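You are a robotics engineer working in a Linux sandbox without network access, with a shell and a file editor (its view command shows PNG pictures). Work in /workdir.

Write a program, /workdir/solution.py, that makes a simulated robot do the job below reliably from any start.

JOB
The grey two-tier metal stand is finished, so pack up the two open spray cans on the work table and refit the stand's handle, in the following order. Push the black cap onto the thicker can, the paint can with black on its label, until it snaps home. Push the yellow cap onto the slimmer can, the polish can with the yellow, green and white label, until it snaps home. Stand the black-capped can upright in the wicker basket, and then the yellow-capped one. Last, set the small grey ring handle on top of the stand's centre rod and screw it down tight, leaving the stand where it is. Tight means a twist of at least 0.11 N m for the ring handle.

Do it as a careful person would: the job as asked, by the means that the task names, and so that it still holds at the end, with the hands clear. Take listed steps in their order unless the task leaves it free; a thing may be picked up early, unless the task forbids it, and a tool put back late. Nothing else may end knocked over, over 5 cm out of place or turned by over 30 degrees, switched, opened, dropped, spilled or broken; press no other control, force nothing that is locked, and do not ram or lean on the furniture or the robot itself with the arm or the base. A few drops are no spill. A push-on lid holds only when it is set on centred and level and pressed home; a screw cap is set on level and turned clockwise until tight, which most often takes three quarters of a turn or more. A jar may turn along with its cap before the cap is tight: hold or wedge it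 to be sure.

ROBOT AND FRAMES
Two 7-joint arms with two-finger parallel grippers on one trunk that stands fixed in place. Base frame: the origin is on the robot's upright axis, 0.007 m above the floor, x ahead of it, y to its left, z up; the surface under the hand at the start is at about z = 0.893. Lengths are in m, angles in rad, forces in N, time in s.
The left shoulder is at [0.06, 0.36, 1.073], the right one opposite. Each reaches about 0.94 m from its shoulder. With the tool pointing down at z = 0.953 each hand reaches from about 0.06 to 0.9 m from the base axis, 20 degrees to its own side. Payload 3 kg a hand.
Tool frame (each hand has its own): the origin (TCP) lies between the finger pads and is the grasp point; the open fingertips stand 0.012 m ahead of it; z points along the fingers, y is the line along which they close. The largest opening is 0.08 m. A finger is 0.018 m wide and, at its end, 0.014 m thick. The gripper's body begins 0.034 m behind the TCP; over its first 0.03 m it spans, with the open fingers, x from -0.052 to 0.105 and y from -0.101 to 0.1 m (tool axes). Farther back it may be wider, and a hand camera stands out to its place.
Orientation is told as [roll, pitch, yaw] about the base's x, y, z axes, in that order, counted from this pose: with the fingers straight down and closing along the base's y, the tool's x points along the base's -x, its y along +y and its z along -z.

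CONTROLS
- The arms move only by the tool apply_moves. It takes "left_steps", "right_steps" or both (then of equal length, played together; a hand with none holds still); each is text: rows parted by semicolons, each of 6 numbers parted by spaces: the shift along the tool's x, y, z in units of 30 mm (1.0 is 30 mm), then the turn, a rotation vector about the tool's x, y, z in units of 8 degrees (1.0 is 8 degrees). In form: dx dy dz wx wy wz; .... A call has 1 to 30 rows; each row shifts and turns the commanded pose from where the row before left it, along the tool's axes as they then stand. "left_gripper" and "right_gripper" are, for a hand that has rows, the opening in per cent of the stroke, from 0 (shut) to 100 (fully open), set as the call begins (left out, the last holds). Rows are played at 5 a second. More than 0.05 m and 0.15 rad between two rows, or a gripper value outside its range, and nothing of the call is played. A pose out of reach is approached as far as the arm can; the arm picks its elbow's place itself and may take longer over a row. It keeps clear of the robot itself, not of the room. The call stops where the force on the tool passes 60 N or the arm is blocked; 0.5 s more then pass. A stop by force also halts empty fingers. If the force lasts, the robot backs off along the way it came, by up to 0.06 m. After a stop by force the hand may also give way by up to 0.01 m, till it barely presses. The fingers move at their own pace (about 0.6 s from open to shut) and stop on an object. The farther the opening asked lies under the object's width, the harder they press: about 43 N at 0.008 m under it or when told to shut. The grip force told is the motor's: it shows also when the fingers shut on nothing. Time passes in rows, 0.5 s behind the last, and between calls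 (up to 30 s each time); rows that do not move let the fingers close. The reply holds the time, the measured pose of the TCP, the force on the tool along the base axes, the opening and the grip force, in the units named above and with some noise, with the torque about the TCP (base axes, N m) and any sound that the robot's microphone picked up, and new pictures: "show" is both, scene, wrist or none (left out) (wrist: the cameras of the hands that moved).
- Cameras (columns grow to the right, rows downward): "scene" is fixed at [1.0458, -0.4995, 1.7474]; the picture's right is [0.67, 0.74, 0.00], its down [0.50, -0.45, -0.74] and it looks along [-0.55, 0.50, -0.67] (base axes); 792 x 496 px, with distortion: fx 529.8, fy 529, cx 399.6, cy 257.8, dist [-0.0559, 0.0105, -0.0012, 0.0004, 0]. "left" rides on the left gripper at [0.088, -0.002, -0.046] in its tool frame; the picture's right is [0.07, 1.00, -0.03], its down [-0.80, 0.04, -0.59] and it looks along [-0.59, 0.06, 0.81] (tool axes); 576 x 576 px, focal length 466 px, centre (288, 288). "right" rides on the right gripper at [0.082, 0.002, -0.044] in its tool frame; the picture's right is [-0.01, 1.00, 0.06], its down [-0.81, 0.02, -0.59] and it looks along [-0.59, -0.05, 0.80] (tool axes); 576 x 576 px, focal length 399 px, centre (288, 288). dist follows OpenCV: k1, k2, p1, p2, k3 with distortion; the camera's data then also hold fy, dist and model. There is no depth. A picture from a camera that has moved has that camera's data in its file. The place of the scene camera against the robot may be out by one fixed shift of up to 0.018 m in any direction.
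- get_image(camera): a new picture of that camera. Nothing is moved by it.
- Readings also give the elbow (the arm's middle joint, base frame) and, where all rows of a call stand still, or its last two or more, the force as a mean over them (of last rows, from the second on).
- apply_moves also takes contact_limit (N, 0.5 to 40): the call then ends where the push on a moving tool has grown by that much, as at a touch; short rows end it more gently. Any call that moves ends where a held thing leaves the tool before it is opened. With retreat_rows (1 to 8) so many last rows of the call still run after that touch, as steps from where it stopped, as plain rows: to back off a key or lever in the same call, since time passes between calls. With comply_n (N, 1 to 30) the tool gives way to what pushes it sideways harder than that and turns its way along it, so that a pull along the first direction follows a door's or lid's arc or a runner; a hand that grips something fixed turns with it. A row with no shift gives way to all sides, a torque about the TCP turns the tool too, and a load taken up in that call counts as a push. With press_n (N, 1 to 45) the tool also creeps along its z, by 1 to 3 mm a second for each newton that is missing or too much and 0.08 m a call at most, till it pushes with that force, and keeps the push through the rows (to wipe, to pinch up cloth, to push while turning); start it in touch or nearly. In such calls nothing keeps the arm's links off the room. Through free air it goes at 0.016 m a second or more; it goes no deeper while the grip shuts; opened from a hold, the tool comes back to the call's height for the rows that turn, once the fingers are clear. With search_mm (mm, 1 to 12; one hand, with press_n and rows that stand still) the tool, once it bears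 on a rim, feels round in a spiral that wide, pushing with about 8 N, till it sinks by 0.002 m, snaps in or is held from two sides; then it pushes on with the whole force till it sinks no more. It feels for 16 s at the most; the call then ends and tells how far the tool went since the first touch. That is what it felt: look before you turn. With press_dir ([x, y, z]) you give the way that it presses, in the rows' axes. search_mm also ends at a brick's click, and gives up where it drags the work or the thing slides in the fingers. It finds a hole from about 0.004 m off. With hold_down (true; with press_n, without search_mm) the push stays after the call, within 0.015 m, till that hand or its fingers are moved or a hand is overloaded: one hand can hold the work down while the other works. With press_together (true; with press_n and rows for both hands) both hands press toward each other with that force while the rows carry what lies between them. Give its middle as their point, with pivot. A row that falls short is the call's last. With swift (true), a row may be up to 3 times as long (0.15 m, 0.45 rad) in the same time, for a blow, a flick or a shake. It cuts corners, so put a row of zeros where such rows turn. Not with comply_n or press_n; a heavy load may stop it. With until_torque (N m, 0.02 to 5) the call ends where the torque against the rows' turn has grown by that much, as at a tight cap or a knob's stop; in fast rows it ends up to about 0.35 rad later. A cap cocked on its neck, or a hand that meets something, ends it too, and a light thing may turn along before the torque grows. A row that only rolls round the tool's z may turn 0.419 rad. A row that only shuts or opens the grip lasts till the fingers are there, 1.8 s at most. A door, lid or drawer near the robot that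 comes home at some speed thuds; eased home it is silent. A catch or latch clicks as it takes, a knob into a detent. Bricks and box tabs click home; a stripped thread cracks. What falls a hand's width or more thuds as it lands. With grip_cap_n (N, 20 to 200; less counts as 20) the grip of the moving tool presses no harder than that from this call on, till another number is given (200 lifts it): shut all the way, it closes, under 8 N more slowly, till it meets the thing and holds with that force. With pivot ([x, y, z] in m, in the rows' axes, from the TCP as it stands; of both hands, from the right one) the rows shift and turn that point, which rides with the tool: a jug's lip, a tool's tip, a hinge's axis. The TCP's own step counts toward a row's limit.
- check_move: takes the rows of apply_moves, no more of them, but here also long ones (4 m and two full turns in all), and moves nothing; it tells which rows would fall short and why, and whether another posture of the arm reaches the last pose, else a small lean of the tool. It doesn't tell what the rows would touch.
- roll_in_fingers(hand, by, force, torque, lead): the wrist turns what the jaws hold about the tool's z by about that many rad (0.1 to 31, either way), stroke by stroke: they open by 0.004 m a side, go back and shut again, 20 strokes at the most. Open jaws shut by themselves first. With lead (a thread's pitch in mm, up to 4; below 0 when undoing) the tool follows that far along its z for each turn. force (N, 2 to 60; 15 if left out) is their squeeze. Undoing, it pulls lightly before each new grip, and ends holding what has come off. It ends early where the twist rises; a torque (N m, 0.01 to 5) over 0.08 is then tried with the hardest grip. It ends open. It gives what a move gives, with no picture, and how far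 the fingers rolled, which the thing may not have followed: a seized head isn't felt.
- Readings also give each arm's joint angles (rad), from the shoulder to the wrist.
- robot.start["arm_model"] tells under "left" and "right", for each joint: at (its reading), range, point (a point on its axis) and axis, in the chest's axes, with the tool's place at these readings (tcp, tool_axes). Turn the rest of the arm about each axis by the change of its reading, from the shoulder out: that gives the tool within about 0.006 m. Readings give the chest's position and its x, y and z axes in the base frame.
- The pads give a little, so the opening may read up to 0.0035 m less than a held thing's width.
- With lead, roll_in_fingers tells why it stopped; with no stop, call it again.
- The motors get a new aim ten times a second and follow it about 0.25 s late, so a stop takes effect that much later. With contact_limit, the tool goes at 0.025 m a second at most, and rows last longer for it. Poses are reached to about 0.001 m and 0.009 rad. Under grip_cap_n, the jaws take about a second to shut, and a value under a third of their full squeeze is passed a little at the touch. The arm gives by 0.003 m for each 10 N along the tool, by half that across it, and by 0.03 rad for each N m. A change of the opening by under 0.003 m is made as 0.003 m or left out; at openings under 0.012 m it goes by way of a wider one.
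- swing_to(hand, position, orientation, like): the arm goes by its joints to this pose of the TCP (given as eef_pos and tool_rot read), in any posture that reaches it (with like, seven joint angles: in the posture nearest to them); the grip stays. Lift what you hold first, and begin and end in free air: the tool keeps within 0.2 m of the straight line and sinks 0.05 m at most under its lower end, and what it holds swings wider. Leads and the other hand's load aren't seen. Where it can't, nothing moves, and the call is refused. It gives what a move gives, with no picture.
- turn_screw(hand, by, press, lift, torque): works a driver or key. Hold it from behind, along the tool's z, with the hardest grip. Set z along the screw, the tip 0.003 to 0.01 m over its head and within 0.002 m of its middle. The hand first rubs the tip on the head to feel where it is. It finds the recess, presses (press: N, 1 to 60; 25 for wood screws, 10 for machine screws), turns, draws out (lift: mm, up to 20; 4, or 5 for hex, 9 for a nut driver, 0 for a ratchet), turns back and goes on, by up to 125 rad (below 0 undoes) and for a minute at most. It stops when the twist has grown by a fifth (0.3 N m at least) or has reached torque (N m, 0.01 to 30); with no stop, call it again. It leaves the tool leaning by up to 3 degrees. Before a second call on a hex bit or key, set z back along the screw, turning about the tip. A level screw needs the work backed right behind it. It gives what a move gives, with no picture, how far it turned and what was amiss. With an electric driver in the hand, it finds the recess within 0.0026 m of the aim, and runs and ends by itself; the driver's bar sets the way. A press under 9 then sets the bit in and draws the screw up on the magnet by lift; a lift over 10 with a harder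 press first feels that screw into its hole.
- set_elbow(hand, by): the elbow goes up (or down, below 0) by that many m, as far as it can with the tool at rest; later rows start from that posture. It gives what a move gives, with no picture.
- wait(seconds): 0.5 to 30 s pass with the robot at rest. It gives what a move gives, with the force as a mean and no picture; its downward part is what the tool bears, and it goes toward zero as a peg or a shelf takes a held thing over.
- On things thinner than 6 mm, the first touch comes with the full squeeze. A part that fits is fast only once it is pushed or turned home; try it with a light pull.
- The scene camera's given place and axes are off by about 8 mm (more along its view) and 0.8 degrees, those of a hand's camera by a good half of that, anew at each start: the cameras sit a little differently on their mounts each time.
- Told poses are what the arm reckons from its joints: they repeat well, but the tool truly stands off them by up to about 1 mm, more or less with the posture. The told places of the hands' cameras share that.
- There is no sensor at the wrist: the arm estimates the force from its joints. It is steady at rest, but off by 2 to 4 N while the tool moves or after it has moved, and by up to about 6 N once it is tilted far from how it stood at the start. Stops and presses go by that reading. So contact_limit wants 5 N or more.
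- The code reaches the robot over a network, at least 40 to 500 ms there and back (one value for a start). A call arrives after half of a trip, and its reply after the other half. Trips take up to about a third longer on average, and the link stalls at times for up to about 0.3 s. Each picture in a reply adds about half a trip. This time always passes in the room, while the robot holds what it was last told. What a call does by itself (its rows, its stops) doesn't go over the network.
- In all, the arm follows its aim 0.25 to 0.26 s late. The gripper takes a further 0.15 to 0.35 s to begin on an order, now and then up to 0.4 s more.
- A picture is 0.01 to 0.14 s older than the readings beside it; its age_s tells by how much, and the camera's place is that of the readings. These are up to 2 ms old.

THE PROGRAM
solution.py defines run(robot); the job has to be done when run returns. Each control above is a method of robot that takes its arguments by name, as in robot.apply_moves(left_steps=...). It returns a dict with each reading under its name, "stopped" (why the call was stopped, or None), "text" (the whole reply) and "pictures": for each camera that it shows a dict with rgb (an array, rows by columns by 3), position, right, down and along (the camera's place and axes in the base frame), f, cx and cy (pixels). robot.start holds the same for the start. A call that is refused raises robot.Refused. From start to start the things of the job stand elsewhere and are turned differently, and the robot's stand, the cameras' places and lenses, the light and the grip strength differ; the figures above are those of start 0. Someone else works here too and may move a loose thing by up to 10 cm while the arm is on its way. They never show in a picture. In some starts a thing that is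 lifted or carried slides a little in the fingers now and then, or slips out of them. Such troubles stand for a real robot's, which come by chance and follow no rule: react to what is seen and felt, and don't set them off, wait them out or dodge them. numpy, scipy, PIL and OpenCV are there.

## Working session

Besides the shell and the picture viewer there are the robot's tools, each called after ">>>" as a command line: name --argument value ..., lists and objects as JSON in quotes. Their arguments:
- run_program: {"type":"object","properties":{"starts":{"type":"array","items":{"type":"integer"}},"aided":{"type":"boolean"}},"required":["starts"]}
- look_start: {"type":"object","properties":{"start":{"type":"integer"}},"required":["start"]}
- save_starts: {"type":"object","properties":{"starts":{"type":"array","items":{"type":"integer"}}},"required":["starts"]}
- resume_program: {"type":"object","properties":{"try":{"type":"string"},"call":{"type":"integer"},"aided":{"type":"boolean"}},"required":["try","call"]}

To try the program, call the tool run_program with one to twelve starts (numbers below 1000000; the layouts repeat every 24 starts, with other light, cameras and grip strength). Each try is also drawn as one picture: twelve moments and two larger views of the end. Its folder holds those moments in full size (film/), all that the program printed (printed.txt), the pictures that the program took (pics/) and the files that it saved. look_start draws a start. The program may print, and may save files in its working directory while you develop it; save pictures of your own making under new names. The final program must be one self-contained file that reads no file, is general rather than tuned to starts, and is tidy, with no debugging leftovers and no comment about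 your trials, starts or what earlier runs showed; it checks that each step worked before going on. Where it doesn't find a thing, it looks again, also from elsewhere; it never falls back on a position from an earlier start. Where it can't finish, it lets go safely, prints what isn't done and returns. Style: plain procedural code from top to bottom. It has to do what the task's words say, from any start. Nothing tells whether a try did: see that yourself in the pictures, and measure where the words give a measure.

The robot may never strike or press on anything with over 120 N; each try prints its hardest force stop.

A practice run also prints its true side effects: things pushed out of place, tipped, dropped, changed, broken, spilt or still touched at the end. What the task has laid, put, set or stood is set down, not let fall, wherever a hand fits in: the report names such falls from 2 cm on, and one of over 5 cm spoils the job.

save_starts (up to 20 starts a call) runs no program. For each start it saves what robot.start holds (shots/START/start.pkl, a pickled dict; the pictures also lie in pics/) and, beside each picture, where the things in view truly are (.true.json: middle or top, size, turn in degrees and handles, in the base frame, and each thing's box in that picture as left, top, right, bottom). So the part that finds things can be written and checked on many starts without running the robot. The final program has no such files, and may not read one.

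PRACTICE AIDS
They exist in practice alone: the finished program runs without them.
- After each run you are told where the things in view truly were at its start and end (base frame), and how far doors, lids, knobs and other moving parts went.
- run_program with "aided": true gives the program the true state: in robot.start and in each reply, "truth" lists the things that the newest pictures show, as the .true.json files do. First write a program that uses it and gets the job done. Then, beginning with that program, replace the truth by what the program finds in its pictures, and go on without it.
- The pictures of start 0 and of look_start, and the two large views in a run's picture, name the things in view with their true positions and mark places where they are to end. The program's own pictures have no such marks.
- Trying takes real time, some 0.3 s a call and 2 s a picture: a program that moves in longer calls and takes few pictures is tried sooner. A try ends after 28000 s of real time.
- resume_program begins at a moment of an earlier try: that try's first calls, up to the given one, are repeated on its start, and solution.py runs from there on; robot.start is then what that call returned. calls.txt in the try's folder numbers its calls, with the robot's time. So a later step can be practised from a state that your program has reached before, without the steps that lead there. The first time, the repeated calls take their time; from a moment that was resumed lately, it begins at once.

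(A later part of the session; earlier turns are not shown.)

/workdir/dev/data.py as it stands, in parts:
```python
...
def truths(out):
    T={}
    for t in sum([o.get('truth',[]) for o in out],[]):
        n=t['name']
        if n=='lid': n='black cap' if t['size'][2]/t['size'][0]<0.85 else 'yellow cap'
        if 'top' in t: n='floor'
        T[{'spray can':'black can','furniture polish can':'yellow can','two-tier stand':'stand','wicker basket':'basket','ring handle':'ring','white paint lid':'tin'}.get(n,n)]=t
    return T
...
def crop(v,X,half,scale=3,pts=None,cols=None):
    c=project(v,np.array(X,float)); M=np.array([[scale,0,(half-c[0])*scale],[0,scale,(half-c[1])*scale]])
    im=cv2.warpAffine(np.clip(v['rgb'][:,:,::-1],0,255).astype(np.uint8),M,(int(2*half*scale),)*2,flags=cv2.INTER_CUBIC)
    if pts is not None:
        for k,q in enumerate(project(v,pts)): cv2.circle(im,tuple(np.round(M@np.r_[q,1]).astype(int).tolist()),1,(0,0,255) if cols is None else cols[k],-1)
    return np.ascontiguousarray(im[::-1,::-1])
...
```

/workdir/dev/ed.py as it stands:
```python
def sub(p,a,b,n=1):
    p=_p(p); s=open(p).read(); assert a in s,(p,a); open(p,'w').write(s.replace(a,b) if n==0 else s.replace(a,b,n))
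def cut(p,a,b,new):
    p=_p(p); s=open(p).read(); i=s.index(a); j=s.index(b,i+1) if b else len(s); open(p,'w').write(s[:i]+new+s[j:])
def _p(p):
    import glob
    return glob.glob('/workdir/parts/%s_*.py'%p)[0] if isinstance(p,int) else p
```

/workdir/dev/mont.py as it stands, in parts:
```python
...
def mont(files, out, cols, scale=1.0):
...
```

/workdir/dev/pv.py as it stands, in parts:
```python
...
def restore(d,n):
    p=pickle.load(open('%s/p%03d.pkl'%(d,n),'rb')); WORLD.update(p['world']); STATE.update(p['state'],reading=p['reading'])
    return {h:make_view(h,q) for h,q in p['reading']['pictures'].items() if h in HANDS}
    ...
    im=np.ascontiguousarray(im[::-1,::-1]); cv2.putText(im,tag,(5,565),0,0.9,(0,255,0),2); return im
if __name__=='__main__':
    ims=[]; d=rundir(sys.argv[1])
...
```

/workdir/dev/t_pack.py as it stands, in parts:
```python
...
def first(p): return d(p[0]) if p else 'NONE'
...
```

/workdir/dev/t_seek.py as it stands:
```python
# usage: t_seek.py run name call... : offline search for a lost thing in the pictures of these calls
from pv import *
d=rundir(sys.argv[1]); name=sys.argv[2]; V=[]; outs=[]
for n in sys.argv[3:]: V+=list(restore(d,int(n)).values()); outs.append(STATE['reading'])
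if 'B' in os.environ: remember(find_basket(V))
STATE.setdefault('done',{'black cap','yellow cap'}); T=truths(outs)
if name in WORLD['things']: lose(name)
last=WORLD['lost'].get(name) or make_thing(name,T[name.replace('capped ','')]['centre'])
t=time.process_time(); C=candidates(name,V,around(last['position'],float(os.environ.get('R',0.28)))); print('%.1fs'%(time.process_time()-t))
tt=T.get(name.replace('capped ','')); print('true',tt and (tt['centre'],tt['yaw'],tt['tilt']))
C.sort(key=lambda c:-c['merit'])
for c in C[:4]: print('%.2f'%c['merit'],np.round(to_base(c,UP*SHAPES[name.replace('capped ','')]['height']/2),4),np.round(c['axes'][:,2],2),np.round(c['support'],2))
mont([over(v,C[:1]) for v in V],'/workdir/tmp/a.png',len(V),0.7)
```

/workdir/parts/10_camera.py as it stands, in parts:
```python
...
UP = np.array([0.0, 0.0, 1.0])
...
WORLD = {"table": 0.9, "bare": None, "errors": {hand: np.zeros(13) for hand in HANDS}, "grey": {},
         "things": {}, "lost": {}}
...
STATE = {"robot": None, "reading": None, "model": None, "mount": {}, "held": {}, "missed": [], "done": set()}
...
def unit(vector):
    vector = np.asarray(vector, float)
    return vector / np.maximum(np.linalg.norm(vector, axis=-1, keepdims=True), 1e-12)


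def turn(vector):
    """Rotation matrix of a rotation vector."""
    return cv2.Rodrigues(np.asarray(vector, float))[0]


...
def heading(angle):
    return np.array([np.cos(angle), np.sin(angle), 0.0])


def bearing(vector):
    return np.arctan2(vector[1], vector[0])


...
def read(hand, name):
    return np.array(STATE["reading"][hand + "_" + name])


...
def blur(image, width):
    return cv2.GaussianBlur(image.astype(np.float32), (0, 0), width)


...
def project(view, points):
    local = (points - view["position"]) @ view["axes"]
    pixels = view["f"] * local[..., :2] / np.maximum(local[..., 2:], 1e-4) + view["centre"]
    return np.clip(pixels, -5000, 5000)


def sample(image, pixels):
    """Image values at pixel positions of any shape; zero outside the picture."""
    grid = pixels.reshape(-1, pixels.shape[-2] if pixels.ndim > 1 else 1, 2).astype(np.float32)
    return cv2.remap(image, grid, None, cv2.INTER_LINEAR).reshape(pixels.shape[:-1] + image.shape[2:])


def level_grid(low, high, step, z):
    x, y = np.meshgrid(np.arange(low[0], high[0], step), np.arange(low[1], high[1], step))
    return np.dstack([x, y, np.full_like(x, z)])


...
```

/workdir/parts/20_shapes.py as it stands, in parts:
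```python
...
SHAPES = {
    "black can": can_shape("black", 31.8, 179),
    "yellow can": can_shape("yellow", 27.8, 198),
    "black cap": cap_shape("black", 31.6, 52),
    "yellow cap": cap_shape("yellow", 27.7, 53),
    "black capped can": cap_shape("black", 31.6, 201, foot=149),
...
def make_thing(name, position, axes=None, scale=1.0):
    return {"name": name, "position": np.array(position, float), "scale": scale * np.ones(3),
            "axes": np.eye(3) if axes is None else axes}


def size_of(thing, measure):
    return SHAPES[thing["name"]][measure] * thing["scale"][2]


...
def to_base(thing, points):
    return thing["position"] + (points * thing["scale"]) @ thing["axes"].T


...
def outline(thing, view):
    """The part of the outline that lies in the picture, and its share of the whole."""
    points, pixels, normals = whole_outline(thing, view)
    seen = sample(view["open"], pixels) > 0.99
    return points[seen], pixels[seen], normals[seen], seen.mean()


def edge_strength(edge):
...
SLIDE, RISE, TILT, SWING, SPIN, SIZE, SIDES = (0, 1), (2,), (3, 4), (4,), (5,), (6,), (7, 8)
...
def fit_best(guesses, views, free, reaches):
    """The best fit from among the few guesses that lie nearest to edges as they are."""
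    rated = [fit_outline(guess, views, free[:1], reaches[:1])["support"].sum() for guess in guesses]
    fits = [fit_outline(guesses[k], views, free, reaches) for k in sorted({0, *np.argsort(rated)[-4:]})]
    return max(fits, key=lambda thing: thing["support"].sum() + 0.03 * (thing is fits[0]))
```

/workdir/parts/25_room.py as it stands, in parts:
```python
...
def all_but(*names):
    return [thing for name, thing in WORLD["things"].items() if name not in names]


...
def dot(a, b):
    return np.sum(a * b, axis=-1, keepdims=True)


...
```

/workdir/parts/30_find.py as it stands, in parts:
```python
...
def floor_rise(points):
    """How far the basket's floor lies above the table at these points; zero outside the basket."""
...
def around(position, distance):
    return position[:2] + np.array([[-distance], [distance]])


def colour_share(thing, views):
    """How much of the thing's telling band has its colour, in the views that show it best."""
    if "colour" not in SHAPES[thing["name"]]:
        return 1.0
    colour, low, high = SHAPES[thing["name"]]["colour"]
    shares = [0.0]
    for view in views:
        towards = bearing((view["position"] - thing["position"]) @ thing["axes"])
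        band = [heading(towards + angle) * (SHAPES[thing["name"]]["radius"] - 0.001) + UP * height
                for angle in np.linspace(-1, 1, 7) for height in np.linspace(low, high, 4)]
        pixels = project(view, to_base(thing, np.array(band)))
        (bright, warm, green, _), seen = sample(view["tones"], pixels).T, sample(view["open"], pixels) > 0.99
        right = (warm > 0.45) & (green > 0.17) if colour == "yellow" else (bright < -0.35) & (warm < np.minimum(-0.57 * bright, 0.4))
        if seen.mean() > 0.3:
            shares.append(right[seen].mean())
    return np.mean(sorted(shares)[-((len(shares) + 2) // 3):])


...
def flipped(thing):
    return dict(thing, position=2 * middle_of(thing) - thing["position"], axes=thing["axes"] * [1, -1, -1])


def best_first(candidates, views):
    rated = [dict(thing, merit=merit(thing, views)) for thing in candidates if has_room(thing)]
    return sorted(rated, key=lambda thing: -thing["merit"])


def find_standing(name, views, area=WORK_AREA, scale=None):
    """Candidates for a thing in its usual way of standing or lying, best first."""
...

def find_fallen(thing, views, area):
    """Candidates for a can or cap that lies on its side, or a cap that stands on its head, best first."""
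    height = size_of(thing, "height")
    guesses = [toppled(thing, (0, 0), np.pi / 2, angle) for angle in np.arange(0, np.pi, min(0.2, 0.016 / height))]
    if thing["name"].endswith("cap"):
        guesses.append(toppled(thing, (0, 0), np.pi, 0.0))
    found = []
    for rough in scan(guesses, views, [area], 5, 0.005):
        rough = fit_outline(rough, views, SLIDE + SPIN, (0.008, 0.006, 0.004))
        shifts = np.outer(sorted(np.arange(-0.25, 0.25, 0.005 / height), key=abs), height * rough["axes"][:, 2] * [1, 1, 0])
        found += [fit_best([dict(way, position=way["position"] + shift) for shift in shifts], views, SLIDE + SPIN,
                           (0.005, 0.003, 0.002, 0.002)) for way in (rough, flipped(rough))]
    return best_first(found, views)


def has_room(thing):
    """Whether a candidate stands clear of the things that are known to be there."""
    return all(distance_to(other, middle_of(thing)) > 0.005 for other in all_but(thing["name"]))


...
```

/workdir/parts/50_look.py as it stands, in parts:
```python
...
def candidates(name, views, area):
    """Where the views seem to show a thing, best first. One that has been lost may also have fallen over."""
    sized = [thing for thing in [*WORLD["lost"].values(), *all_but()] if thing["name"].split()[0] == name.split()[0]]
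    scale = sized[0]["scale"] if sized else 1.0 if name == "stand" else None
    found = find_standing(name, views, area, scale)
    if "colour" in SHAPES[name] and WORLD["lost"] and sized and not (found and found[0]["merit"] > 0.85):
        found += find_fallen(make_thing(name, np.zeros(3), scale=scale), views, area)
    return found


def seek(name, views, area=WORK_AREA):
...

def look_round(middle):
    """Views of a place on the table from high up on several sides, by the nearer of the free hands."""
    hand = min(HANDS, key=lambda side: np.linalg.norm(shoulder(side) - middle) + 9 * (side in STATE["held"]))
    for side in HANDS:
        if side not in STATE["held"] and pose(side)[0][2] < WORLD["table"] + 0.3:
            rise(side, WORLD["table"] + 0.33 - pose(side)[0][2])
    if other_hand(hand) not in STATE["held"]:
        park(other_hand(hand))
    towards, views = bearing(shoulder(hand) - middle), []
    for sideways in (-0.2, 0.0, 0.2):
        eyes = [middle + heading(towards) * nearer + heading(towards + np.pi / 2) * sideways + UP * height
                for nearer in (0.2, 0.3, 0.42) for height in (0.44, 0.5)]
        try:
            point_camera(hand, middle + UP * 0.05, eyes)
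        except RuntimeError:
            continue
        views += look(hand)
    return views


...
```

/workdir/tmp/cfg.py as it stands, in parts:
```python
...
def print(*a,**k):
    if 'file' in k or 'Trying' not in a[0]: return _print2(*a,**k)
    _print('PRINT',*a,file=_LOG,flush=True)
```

View /workdir/tmp/a.png

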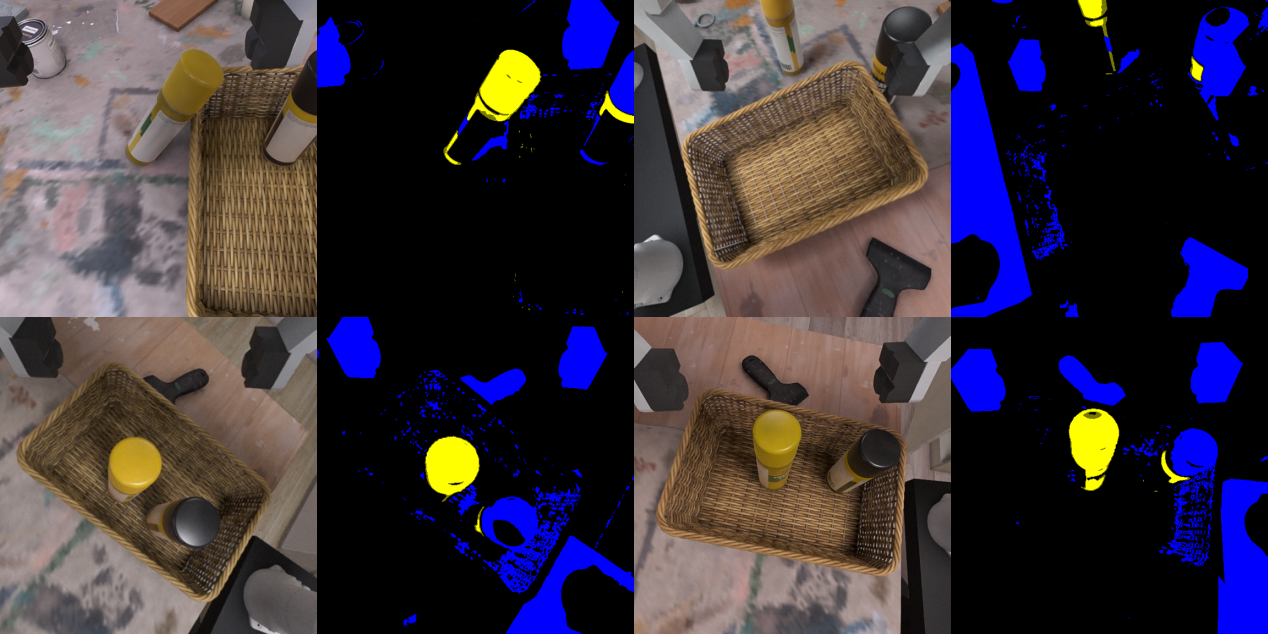

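```bash
cd /workdir/dev && cat > e_.py <<'EOF'
from ed import *
sub(30,'''def colour_share(thing, views):''','''def has_colour(tones, colour):
    bright, warm, green, _ = np.moveaxis(tones, -1, 0)
    if colour == "yellow":
        return (warm > 0.45) & (green > 0.17)
    return (bright < -0.35) & (warm < np.minimum(-0.57 * bright, 0.4))


def colour_share(thing, views):''')
cut(30,'''        (bright, warm, green, _), seen''','''    return np.mean(sorted(shares)''','''        seen = sample(view["open"], pixels) > 0.99
        if seen.mean() > 0.3:
            shares.append(has_colour(sample(view["tones"], pixels), colour)[seen].mean())
''')
sub(30,'''def has_room(thing):''','''def colour_peaks(colour, views, area, count):
    """The places over an area of the table where the views agree best on a cap-sized patch of this colour."""
    grid = np.array([level_grid(area[0], area[1], 0.007, WORLD["table"] + z) for z in np.arange(0.025, 0.25, 0.007)])
    votes, seen = 0.0, 0.0
    for view in views:
        patches, pixels = has_colour(view["tones"], colour) * view["open"], project(view, grid)
        votes += sample((blur(patches, 0.05 * view["f"]) - 0.7 * blur(patches, 0.13 * view["f"])) * view["open"], pixels)
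        seen += sample(view["open"], pixels)
    votes /= np.maximum(seen, len(views) - 0.5)
    peaks = np.argwhere((votes == ndimage.maximum_filter(votes, 9)) & (votes > 0.15))
    return [grid[tuple(cell)] for cell in sorted(peaks, key=lambda cell: -votes[tuple(cell)])[:count]]


def find_leaning(can, views, area):
    """Candidates for a capped can that leans on something, best first."""
    colour, low, _ = SHAPES[can["name"]]["colour"]
    length, found = (low + 0.012) * can["scale"][2], []
    leans = [turn(lean) for lean in level_grid((-1.7, -1.7), (1.7, 1.7), 0.09, 0.0).reshape(-1, 3) if lean @ lean < 2.9]
    for peak in colour_peaks(colour, views, area, 4):
        guesses = [dict(can, position=peak - length * axes[:, 2], axes=axes) for axes in leans]
        guesses = [guess for guess in guesses if abs(clearance(guess)) < 0.025]
        if guesses:
            rough = fit_best(guesses, views, SLIDE + RISE + TILT + SPIN, (0.012, 0.01, 0.008, 0.006, 0.004))
            found.append(fit_best(along_axis(rough), views, SLIDE + RISE + TILT + SPIN, (0.005, 0.003, 0.002, 0.002)))
    return best_first([thing for thing in found if abs(clearance(thing)) < 0.012], views)


def clearance(can):
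    """How high the lowest edge of a can's foot is over the table or the basket's floor."""
    edge = can["position"][2] - size_of(can, "radius") * np.linalg.norm(can["axes"][:2, 2])
    return edge - WORLD["table"] - floor_rise(can["position"])


def has_room(thing):''')
cut(30,'''        shifts = np.outer(sorted''','''    return best_first(found, views)''','''        found += [fit_best(along_axis(way), views, SLIDE + SPIN, (0.005, 0.003, 0.002, 0.002))
                  for way in (rough, flipped(rough))]
''')
sub(30,'''def find_fallen(''','''def along_axis(thing):
    """The thing and, unless it stands on an end, copies of it that are shifted along its axis."""
    reach = size_of(thing, "height") / 4 if abs(thing["axes"][2, 2]) < 0.999 else 0.001
    return [dict(thing, position=thing["position"] + side * shift * thing["axes"][:, 2])
            for shift in np.arange(0, reach, 0.005) for side in (-1, 1)][1:]


def find_fallen(''')
sub(50,'''        found += find_fallen(make_thing(name, np.zeros(3), scale=scale), views, area)
''','''        found += find_fallen(make_thing(name, np.zeros(3), scale=scale), views, area)
        if "capped" in name:
            found += find_leaning(make_thing(name, np.zeros(3), scale=scale), views, area)
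''')
EOF
python3 e_.py; python3 t_seek.py 035_start68 "yellow capped can" 259 262 266; python3 t_seek.py 035_start68 "yellow capped can" 295 298 301; cat drops.py
```

```text
15.8s
true ([0.657, -0.16, 0.997], 29.0, 29)
0.72 [ 0.658  -0.1602  0.9947] [ 0.06 -0.47  0.88] [0.63 0.72 0.71]
0.18 [ 0.6371 -0.3196  1.006 ] [-0.01 -0.02  1.  ] [0.38 0.25 0.47]
0.16 [ 0.607  -0.2387  1.009 ] [0.01 0.01 1.  ] [0.11 0.42 0.27]
0.13 [ 0.5898 -0.2744  0.9315] [ 0.97 -0.23 -0.  ] [0.42 0.47 0.5 ]
13.9s
true ([0.657, -0.16, 0.997], 29.0, 29)
0.87 [ 0.6565 -0.1595  0.9957] [ 0.08 -0.47  0.88] [0.79 0.95 0.38]
0.38 [ 0.63   -0.3012  0.9245] [ 0.95  0.32 -0.01] [0.45 0.51 0.23]
0.32 [ 0.6127 -0.2043  0.9201] [ 0.69  0.73 -0.01] [0.38 0.23 0.35]
0.24 [ 0.7845 -0.2562  0.9207] [-0.2   0.98  0.  ] [0.19 0.35 0.37]
import sys,glob,re,numpy as np
for f in sorted(sum([glob.glob('/workdir/runs/%s*/log.txt'%a) for a in sys.argv[1:]],[])):
    L=open(f).read().split('\n'); out=[]
    for k,l in enumerate(L):
        m=re.search('since the (.*) slipped',l)
        if not m: continue
        name=m.group(1); p=[re.search(r' [lr] \[(-?\d+) (-?\d+) (\d+)\]',x) for x in L[k-3:k]]; p=np.array([q for q in p if q][-1].groups(),float)
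        inj=any('DROP' in x for x in L[k-4:k])
        r=next((x for x in L[k+1:] if 'remember: '+name.split()[0] in x or 'Giving' in x),'')
        q=re.search(r'remember: (.*) \[(-?\d+) (-?\d+) (\d+)\] m(\S+).*tilt (\S+)',r)
        out.append('%s%s(%d,%d)h%d'%('' if inj else '*',name[0]+name[-3:].upper() if 'capped' in name else name[0]+name[-3:],p[0]/10,p[1]/10,(p[2]-900)/10)+(' d%.0f m%s t%s'%(np.linalg.norm(np.array(q.groups()[1:3],float)-p[:2])/10,q.group(5)[1:],re.sub(r'\.\d','',q.group(6))) if q else ' LOST'))
    if out: print(f.split('/')[-2].replace('_start','.'),' | '.join(out))
```

```bash
cd /workdir/dev && cat > capset.py <<'EOF'
# collect pictures of fallen caps
from pv import *
import re
def cases():
    out=[]
    for f in sorted(glob.glob('/workdir/runs/*/log.txt')):
        d=os.path.dirname(f); L=open(f).read().split('\n')
        for k,l in enumerate(L):
            m=re.search(r'remember: (\w+ cap) \[(-?\d+) (-?\d+) (\d+)\].*tilt (\S+)/(\d+)',l)
            if not m: continue
            prev=[x for x in L[:k] if re.match(r'\s*\d+ t',x)]
            if 'look_round' not in prev[-1]: continue
            calls=[int(x.split()[0]) for x in prev[-7:] if 'look<look_round' in x][-3:]
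            if all(os.path.exists('%s/p%03d.pkl'%(d,c)) for c in calls):
                nxt=next((int(x.split()[0]) for x in L[k:] if 'look<take' in x),None)
                out.append((d,m.group(1),np.array(m.groups()[1:4],float)/1000,calls,nxt,m.group(5),m.group(6)))
    return out
if __name__=='__main__':
    ims=[]
    for j,(d,name,p,calls,nxt,a,b) in enumerate(cases()):
        V=[]; outs=[]
        for n in calls+[nxt or calls[-1]]: V+=list(restore(d,n).values()); outs.append(STATE['reading'])
        t=truths(outs[:3]).get(name); print(j,d[-11:],name,p,calls,nxt,a,t and (t['yaw'],t['tilt']))
        V=(V+V[-1:]*3)[:4]
        for v in V:
            im=cv2.resize(crop(v,p,0.065*v['f']/np.linalg.norm(p-v['position']),2),(130,130)); im=np.clip(im*(115/max(im.mean(),30)),0,255).astype(np.uint8)
            cv2.putText(im,str(j),(2,14),0,0.5,(0,0,255),2); ims.append(im)
    mont(ims,'/workdir/tmp/a.png',12,1.0)
EOF
python3 capset.py
```

```text
0 033_start61 black cap [ 0.865 -0.279  0.951] [122, 125, 128] 133 180.0 None
1 033_start66 black cap [ 0.527 -0.16   0.897] [25, 29, 32] 39 0.0 (84.0, 0)
2 034_start67 black cap [0.475 0.049 0.901] [27, 30, 33] 41 0.0 (122.0, 0)
3 034_start67 yellow cap [0.538 0.089 0.901] [87, 90, 93] 98 0.0 (44.0, 0)
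4 034_start68 black cap [ 0.503 -0.033  0.89 ] [28, 31, 34] 40 0.0 (131.0, 0)
5 034_start68 yellow cap [ 0.561 -0.083  0.89 ] [84, 87, 90] 95 0.0 (120.0, 0)
6 034_start69 black cap [ 0.664 -0.159  0.908] [25, 28, 31] 34 0.0 (166.0, 0)
7 034_start69 yellow cap [ 0.713 -0.133  0.908] [77, 80, 83] 86 0.0 (129.0, 0)
8 034_start69 black cap [ 0.587 -0.146  0.908] [151, 154, 157] 160 0.0 (170.0, 0)
9 034_start69 black cap [ 0.607 -0.027  0.94 ] [172, 175, 178] None 90.0 (-8.0, 90)
10 034_start70 black cap [ 0.516 -0.153  0.907] [46, 50, 53] 59 0.0 (133.0, 0)
11 034_start70 yellow cap [ 0.608 -0.003  0.935] [108, 111, 114] None 90.0 (-4.0, 90)
12 034_start71 black cap [ 0.547 -0.148  0.905] [25, 28, 31] 34 0.0 (126.0, 0)
13 034_start71 yellow cap [0.518 0.169 0.905] [79, 82, 86] 90 0.0 (105.0, 0)
14 034_start72 black cap [0.49  0.006 0.894] [43, 46, 49] 53 0.0 (54.0, 0)
15 034_start72 yellow cap [0.52  0.144 0.894] [96, 99, 103] 107 0.0 (117.0, 180)
16 034_start72 yellow cap [ 0.397 -0.019  0.924] [127, 130, 134] 141 90.0 (122.0, 90)
17 034_start73 black cap [ 0.644 -0.044  0.901] [27, 30, 33] 38 0.0 (42.0, 0)
18 034_start73 yellow cap [0.64  0.083 0.901] [82, 85, 88] 91 0.0 (39.0, 0)
19 034_start74 black cap [ 0.636 -0.148  0.907] [41, 44, 47] 50 0.0 (137.0, 0)
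20 035_start67 black cap [0.531 0.302 0.934] [27, 30, 33] 39 90.0 (16.0, 90)
21 035_start67 yellow cap [0.543 0.09  0.93 ] [88, 91, 94] 100 90.0 (-32.0, 90)
22 035_start68 black cap [0.551 0.008 0.89 ] [28, 31, 34] 37 0.0 (141.0, 0)
23 035_start68 yellow cap [ 0.599 -0.082  0.89 ] [80, 83, 86] 89 0.0 (122.0, 0)
24 035_start69 black cap [ 0.734 -0.154  0.908] [26, 29, 32] 35 0.0 (-176.0, 0)
25 035_start69 yellow cap [0.644 0.151 0.934] [87, 90, 93] None 90.0 None
26 035_start70 black cap [ 0.544 -0.138  0.907] [47, 50, 53] 57 0.0 (137.0, 0)
27 035_start70 yellow cap [0.692 0.047 0.935] [121, 124, 127] 130 90.0 (141.0, 90)
28 035_start70 yellow cap [0.623 0.177 0.907] [143, 146, 149] 157 0.0 None
29 035_start74 black cap [ 0.691 -0.091  0.907] [41, 44, 47] 50 0.0 (141.0, 0)
30 035_start75 black cap [ 0.62  -0.105  0.902] [26, 29, 32] 35 0.0 (179.0, 0)
31 035_start75 yellow cap [ 0.708 -0.068  0.931] [81, 84, 87] 90 90.0 (-171.0, 90)
32 035_start75 yellow cap [ 0.598 -0.064  0.902] [327, 330, 333] 337 0.0 (4.0, 0)
33 035_start76 black cap [0.938 0.068 0.889] [47, 50, 53] None 0.0 None
34 035_start77 black cap [ 0.553 -0.185  0.893] [26, 30, 33] 39 0.0 (123.0, 0)
35 035_start77 black cap [ 0.594 -0.14   0.893] [53, 56, 59] 64 0.0 (165.0, 180)
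```

View /workdir/tmp/a.png

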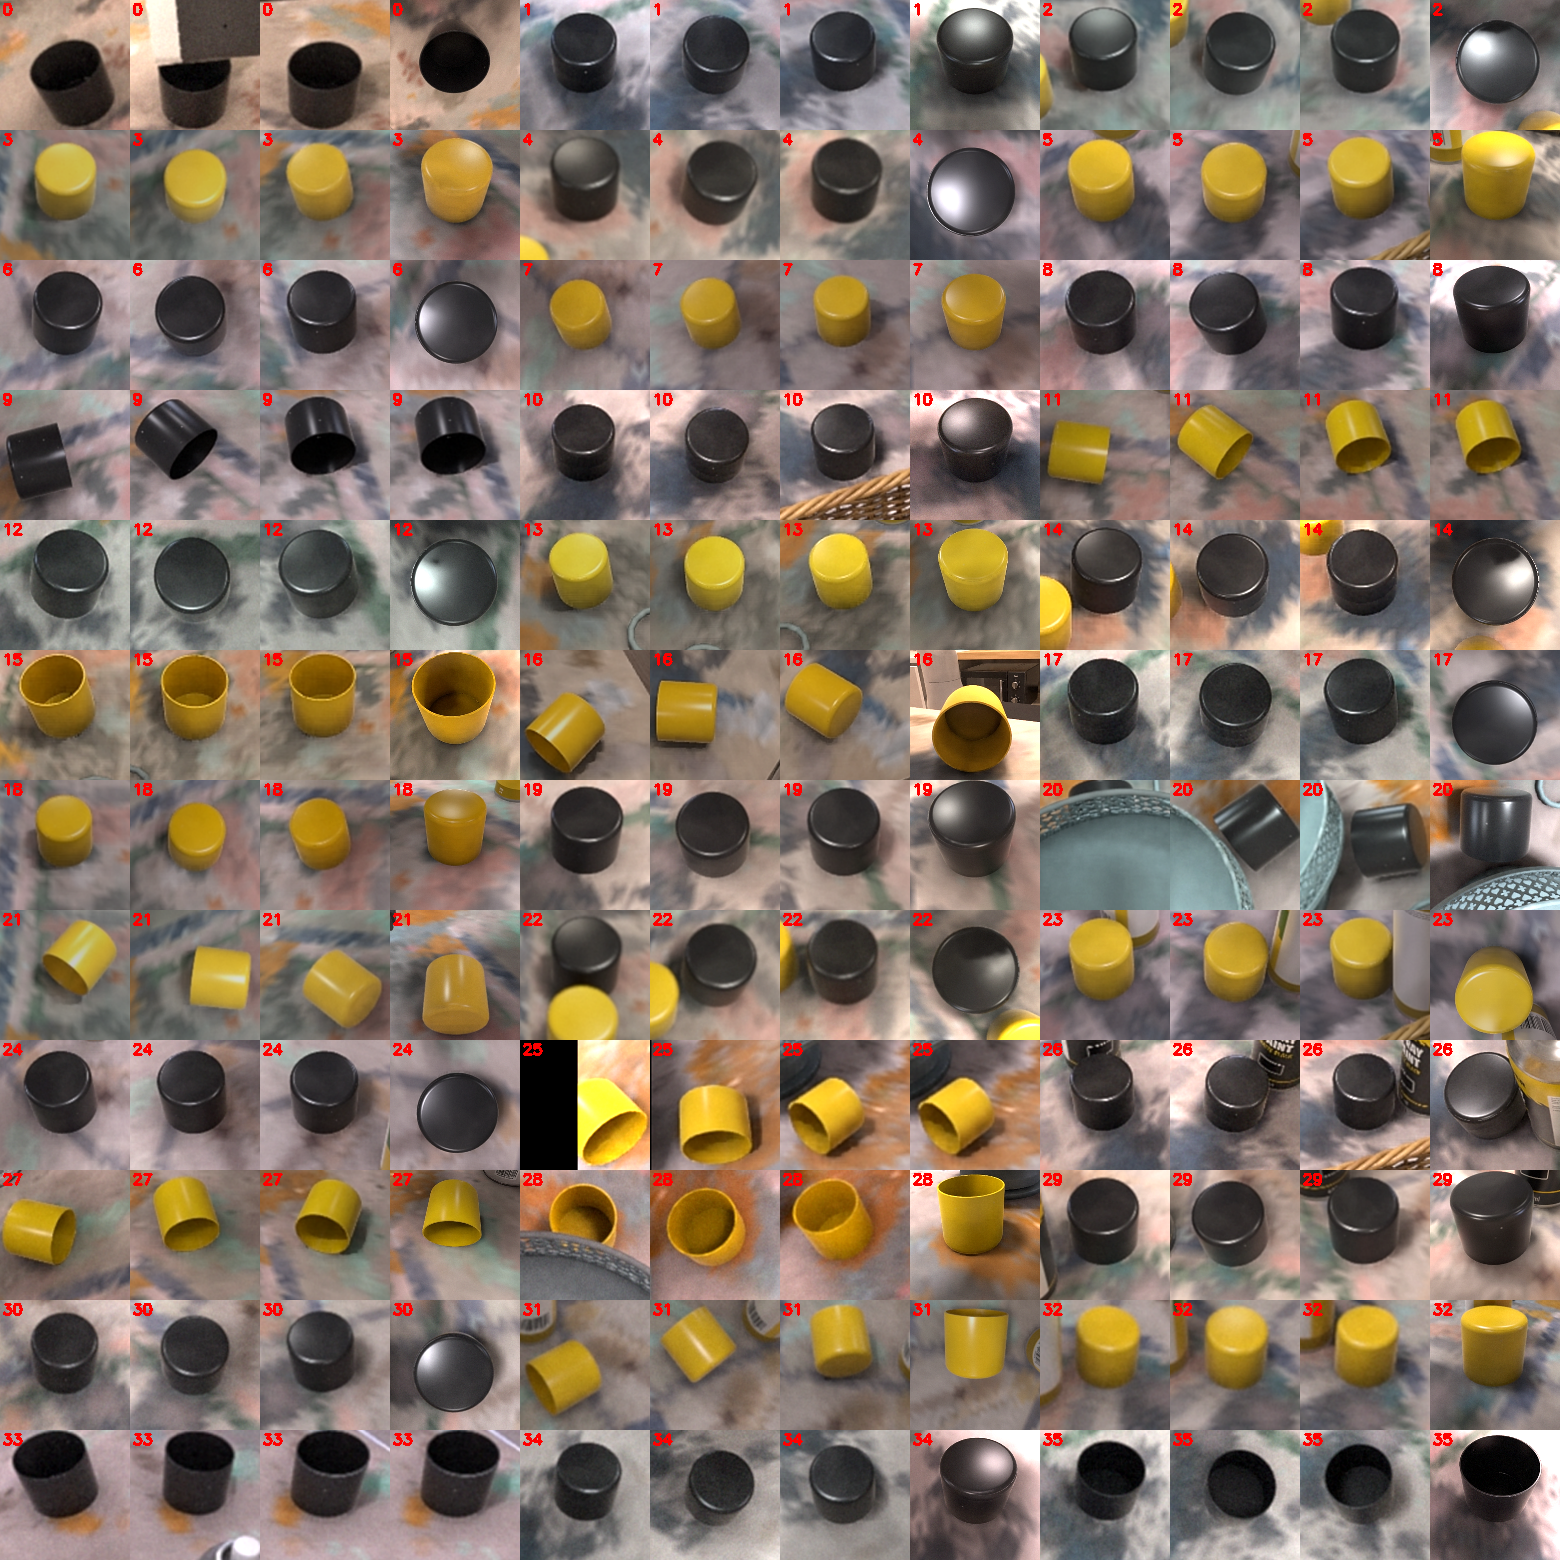

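```bash
cd /workdir/dev && cat > t_end.py <<'EOF'
from capset import *
def ends(cap,view):
    r,h=SHAPES[cap['name']]['radius'],SHAPES[cap['name']]['height']
    eye=(view['position']-cap['position'])@cap['axes']; top=eye[2]>h/2
    facing=abs(unit(eye-UP*h*top)[2])*(not 0<eye[2]<h)
    end=[heading(a)*r*k+UP*h*top for a in np.arange(0,6.2,0.4) for k in (0.25,0.5,0.7)]
    wall=[heading(bearing(eye)+a)*(r-0.002)+UP*h*k for a in np.linspace(-0.9,0.9,9) for k in (0.25,0.5,0.75)]
    px=[project(view,to_base(cap,np.array(p))) for p in (end,wall)]
    if min(sample(view['open'],p).min() for p in px)<0.99: return '      hidden     '
    e,w=(sample(view['tones'],p)[:,0] for p in px)
    return '%s f%.2f %+.2f %+.2f'%('T' if top else 'B',facing,np.median(e)-np.median(w),np.percentile(e,20)-np.median(w))
if __name__=='__main__':
  for j,(d,name,p,calls,nxt,a,b) in enumerate(cases()):
    V=[]
    for n in calls+[nxt or calls[-1]]: V+=list(restore(d,n).values())
    sc=[t for t in [*WORLD['lost'].values(),*all_but()] if t['name'].split()[0]==name.split()[0]][0]['scale']
    WORLD['things'].pop(name,None)
    th=(find_standing(name,V[:3],around(p,0.03),sc) if a in('0.0','180.0') else find_fallen(make_thing(name,np.zeros(3),scale=sc),V[:3],around(p,0.05)))[0]
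    print('%2d'%j,name[0],'%5s'%a,' | '.join(ends(th,v) for v in V))
EOF
python3 t_end.py
```

```text
 0 b 180.0 T f0.65 -0.36 -0.56 |       hidden      | T f0.67 -0.50 -0.66 | T f0.87 -0.90 -1.03
 1 b   0.0 T f0.83 +0.24 +0.18 | T f0.90 +0.08 -0.02 | T f0.80 +0.20 +0.08 | T f0.75 +0.96 +0.53
 2 b   0.0 T f0.77 +0.74 +0.54 | T f0.86 -0.02 -0.15 | T f0.81 +0.11 +0.04 | T f1.00 +0.35 +0.09
 3 y   0.0 T f0.85 +0.58 +0.56 | T f0.94 +0.15 +0.11 | T f0.83 +0.27 +0.25 | T f0.77 +0.17 +0.11
 4 b   0.0 T f0.76 +0.61 +0.43 | T f0.86 +0.03 -0.10 | T f0.81 +0.11 +0.03 | T f1.00 +0.42 +0.11
 5 y   0.0 T f0.83 +0.37 +0.36 | T f0.88 +0.30 +0.27 | T f0.78 +0.55 +0.52 | T f0.55 +0.74 +0.66
 6 b   0.0 T f0.87 -0.02 -0.14 | T f0.94 -0.24 -0.28 | T f0.83 +0.15 +0.09 | T f1.00 -0.00 -0.14
 7 y   0.0 T f0.88 +0.12 +0.07 | T f0.82 +0.34 +0.28 | T f0.79 +0.44 +0.41 | T f0.75 +0.15 +0.10
 8 b   0.0 T f0.84 +0.09 +0.03 | T f0.85 +0.32 +0.25 | T f0.73 +0.35 +0.26 | T f0.55 +0.41 +0.32
 9 b  90.0 B f0.00 +0.34 +0.19 | B f0.35 -0.84 -0.94 | B f0.63 -1.11 -1.17 | B f0.63 -1.11 -1.17
10 b   0.0 T f0.82 +0.36 +0.28 | T f0.90 +0.17 +0.13 | T f0.81 +0.33 +0.20 | T f0.73 +0.74 +0.39
11 y  90.0 T f0.00 +0.01 -0.07 | B f0.29 -0.67 -0.72 | B f0.59 -0.88 -0.93 | B f0.59 -0.88 -0.93
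12 b   0.0 T f0.87 +0.03 -0.12 | T f0.98 -0.34 -0.48 | T f0.88 +0.19 +0.05 | T f1.00 +0.18 -0.04
13 y   0.0 T f0.80 +0.56 +0.51 | T f0.88 +0.33 +0.29 | T f0.81 +0.41 +0.38 | T f0.76 +0.17 +0.14
14 b   0.0 T f0.81 +0.38 +0.32 | T f0.92 +0.02 -0.05 | T f0.86 +0.27 +0.19 | T f1.00 +0.17 -0.11
15 y   0.0 T f0.73 -0.39 -0.46 | T f0.77 -0.39 -0.46 | T f0.71 -0.38 -0.47 | T f0.77 -0.60 -0.77
16 y  90.0 T f0.25 -0.79 -0.84 | B f0.02 +0.09 +0.02 | B f0.41 -0.11 -0.15 | T f0.89 -1.36 -1.44
17 b   0.0 T f0.84 +0.11 +0.06 | T f0.92 -0.10 -0.19 | T f0.82 +0.14 +0.06 | T f0.98 +0.16 +0.05
18 y   0.0 T f0.82 +0.46 +0.42 | T f0.93 +0.03 -0.03 | T f0.86 +0.12 +0.05 | T f0.52 +0.49 +0.35
19 b   0.0 T f0.80 +0.16 +0.05 | T f0.91 -0.33 -0.40 | T f0.85 +0.03 -0.06 | T f0.76 +0.08 -0.14
20 b  90.0 B f0.24 +0.27 +0.22 | T f0.00 +0.27 +0.20 | T f0.24 +0.19 +0.15 | T f0.15 +0.49 +0.40
21 y  90.0 T f0.37 -0.69 -0.75 | B f0.00 +0.12 +0.05 | B f0.38 -0.15 -0.21 | B f0.41 -0.13 -0.19
22 b   0.0 T f0.81 +0.27 +0.19 | T f0.92 -0.12 -0.25 | T f0.86 -0.05 -0.10 | T f1.00 -0.07 -0.18
23 y   0.0 T f0.81 +0.36 +0.32 | T f0.87 +0.25 +0.18 | T f0.79 +0.51 +0.47 | T f0.87 +0.39 +0.28
24 b   0.0 T f0.83 -0.02 -0.13 | T f0.83 +0.10 +0.04 | T f0.83 +0.13 +0.07 | T f0.98 +0.16 +0.08
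25 y  90.0       hidden      | B f0.57 -0.58 -0.87 | B f0.52 -0.63 -0.96 | B f0.52 -0.63 -0.96
26 b   0.0 T f0.78 +0.32 +0.23 | T f0.86 +0.36 +0.29 | T f0.79 +0.32 +0.20 | T f0.88 +0.41 +0.31
27 y  90.0 B f0.34 -0.49 -0.57 | B f0.54 -0.63 -0.82 | B f0.65 -0.83 -0.92 | B f0.43 -0.31 -0.50
28 y   0.0 T f0.95 -0.56 -0.85 | T f0.94 -0.56 -0.61 | T f0.76 -0.15 -0.23 | T f0.32 -0.24 -0.38
29 b   0.0 T f0.82 +0.20 +0.11 | T f0.89 -0.17 -0.23 | T f0.80 +0.03 -0.05 | T f0.56 +0.27 +0.14
30 b   0.0 T f0.85 +0.11 +0.02 | T f0.92 -0.03 -0.06 | T f0.81 +0.22 +0.16 | T f0.97 +0.23 +0.14
31 y  90.0 T f0.26 -0.55 -0.65 | B f0.03 +0.05 +0.01 | B f0.43 -0.51 -0.55 | T f0.12 -0.22 -0.44
32 y   0.0 T f0.71 +0.43 +0.41 | T f0.73 +0.56 +0.46 | T f0.67 +0.41 +0.40 | T f0.35 +0.57 +0.54
33 b   0.0 T f0.61 -0.54 -0.66 | T f0.57 -0.57 -0.65 | T f0.61 -0.61 -0.71 | T f0.61 -0.61 -0.71
34 b   0.0 T f0.81 +0.18 +0.07 | T f0.94 -0.28 -0.39 | T f0.89 +0.03 -0.11 | T f0.72 +0.68 +0.20
35 b   0.0 T f0.81 -0.48 -0.59 | T f0.96 -0.57 -0.97 | T f0.91 -0.68 -1.11 | T f0.71 -0.61 -0.67
```

```bash
cd /workdir/dev && cat > t_end2.py <<'EOF'
from capset import *
def rim(cap,view):
    r,h=SHAPES[cap['name']]['radius'],SHAPES[cap['name']]['height']
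    eye=(view['position']-cap['position'])@cap['axes']; top=eye[2]>h/2
    facing=abs(unit(eye-UP*h*top)[2])*(not 0<eye[2]<h)
    if facing<0.15: return ' '*22
    P=np.array([[heading(bearing(eye)+a)*r+UP*h*top for a in np.linspace(-0.8,0.8,11)+e] for e in (0,0.01)])
    px=project(view,to_base(cap,P)); n=unit(px[1]-px[0])[:,::-1]*[1,-1]; c=project(view,to_base(cap,UP*h*top)); n*=np.sign(dot(n,c-px[0]))
    fine=view['f']/np.linalg.norm(eye); st=np.arange(-0.005*fine,0.005*fine,0.5)
    L=px[0][:,None]+st[:,None]*n[:,None]
    if sample(view['open'],L).min()<0.99: return '      hidden          '
    b=sample(view['tones'],L)[...,0]; g=-(b[:,4:]-b[:,:-4]).min(1)/2
    end=[heading(a)*r*k+UP*h*top for a in np.arange(0,6.2,0.4) for k in (0.25,0.5,0.7)]
    wall=[heading(bearing(eye)+a)*(r-0.002)+UP*h*k for a in np.linspace(-0.9,0.9,9) for k in (0.25,0.5,0.75)]
    e,w=(sample(view['tones'],project(view,to_base(cap,np.array(p))))[:,0] for p in (end,wall))
    return '%s f%.2f %+.2f g%.2f '%('T' if top else 'B',facing,np.median(e)-np.median(w),np.median(g))+' '*2
if __name__=='__main__':
  D=[]
  for j,(d,name,p,calls,nxt,a,b) in enumerate(cases()):
    V=[]
    for n in calls+[nxt or calls[-1]]: V+=list(restore(d,n).values())
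    sc=[t for t in [*WORLD['lost'].values(),*all_but()] if t['name'].split()[0]==name.split()[0]][0]['scale']
    WORLD['things'].pop(name,None)
    th=(find_standing(name,V[:3],around(p,0.03),sc) if a in('0.0','180.0') else find_fallen(make_thing(name,np.zeros(3),scale=sc),V[:3],around(p,0.05)))[0]
    D.append((j,name,a,th,V))
    if j in (0,9,11,15,16,20,21,25,27,28,31,33,35,6,12,19,22,29,34,18,7): print('%2d'%j,name[0],'%5s'%a,'|'.join(rim(th,v) for v in V))
  pickle.dump(D,open('/workdir/tmp/capset.pkl','wb'))
EOF
python3 t_end2.py
```

```text
 0 b 180.0 T f0.65 -0.36 g0.26   |      hidden          |T f0.67 -0.50 g0.29   |T f0.87 -0.90 g0.23   
 6 b   0.0 T f0.87 -0.02 g0.07   |T f0.94 -0.24 g0.12   |T f0.83 +0.15 g0.09   |T f1.00 -0.00 g0.30   
 7 y   0.0 T f0.88 +0.12 g0.02   |T f0.82 +0.34 g0.03   |T f0.79 +0.44 g0.02   |T f0.75 +0.15 g0.04   
 9 b  90.0                       |B f0.35 -0.84 g0.34   |B f0.63 -1.11 g0.42   |B f0.63 -1.11 g0.42   
11 y  90.0                       |B f0.29 -0.67 g0.28   |B f0.59 -0.88 g0.40   |B f0.59 -0.88 g0.40   
12 b   0.0 T f0.87 +0.03 g0.07   |T f0.98 -0.34 g0.19   |T f0.88 +0.19 g0.08   |T f1.00 +0.18 g0.19   
15 y   0.0 T f0.73 -0.39 g0.32   |T f0.77 -0.39 g0.30   |T f0.71 -0.38 g0.29   |T f0.77 -0.60 g0.29   
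16 y  90.0 T f0.25 -0.79 g0.35   |                      |B f0.41 -0.11 g0.07   |T f0.89 -1.36 g0.33   
18 y   0.0 T f0.82 +0.46 g0.03   |T f0.93 +0.03 g0.03   |T f0.86 +0.12 g0.03   |T f0.52 +0.49 g0.05   
19 b   0.0 T f0.80 +0.16 g0.10   |T f0.91 -0.33 g0.10   |T f0.85 +0.03 g0.07   |T f0.76 +0.08 g0.08   
20 b  90.0 B f0.24 +0.27 g-0.01   |                      |T f0.24 +0.19 g0.04   |                      
21 y  90.0 T f0.37 -0.69 g0.29   |                      |B f0.38 -0.15 g0.03   |B f0.41 -0.13 g0.03   
22 b   0.0 T f0.81 +0.27 g0.01   |T f0.92 -0.12 g0.07   |T f0.86 -0.05 g0.04   |T f1.00 -0.07 g0.11   
25 y  90.0 B f0.58 -0.62 g0.40   |B f0.57 -0.58 g0.39   |B f0.52 -0.63 g0.32   |B f0.52 -0.63 g0.32   
27 y  90.0 B f0.34 -0.49 g0.29   |B f0.54 -0.63 g0.35   |B f0.65 -0.83 g0.40   |B f0.43 -0.31 g0.32   
28 y   0.0 T f0.95 -0.56 g0.06   |T f0.94 -0.56 g0.33   |T f0.76 -0.15 g0.19   |T f0.32 -0.24 g0.34   
29 b   0.0 T f0.82 +0.20 g0.10   |T f0.89 -0.17 g0.08   |T f0.80 +0.03 g0.11   |T f0.56 +0.27 g0.17   
31 y  90.0 T f0.26 -0.55 g0.26   |                      |B f0.43 -0.51 g0.10   |                      
33 b   0.0 T f0.61 -0.54 g0.32   |T f0.57 -0.57 g0.31   |T f0.61 -0.61 g0.42   |T f0.61 -0.61 g0.42   
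34 b   0.0 T f0.81 +0.18 g0.06   |T f0.94 -0.28 g0.10   |T f0.89 +0.03 g0.07   |T f0.72 +0.68 g0.13   
35 b   0.0 T f0.81 -0.48 g0.16   |T f0.96 -0.57 g0.22   |T f0.91 -0.68 g0.14   |T f0.71 -0.61 g0.31   
```

```bash
cd /workdir && grep -H "not where it should be" runs/*/log.txt | sed 's/runs.//; s/.log.txt:PRINT Trying again, since the//; s/is not where.*//' | uniq -c; ls runs | wc -l; ls runs/*/log.txt | wc -l
```

```text
      1 026_start48 black capped can 
      1 026_start52 black capped can 
      1 026_start53 yellow capped can 
      1 027_start49 ring 
      1 027_start53 yellow capped can 
      1 031_start58/log.txt:PRINT While clearing the right hand: the ring 
      1 031_start60 black capped can 
      2 033_start62 yellow can 
      1 034_start72 yellow cap 
      1 035_start70 stand 
      1 035_start75 yellow capped can 
86
86
```

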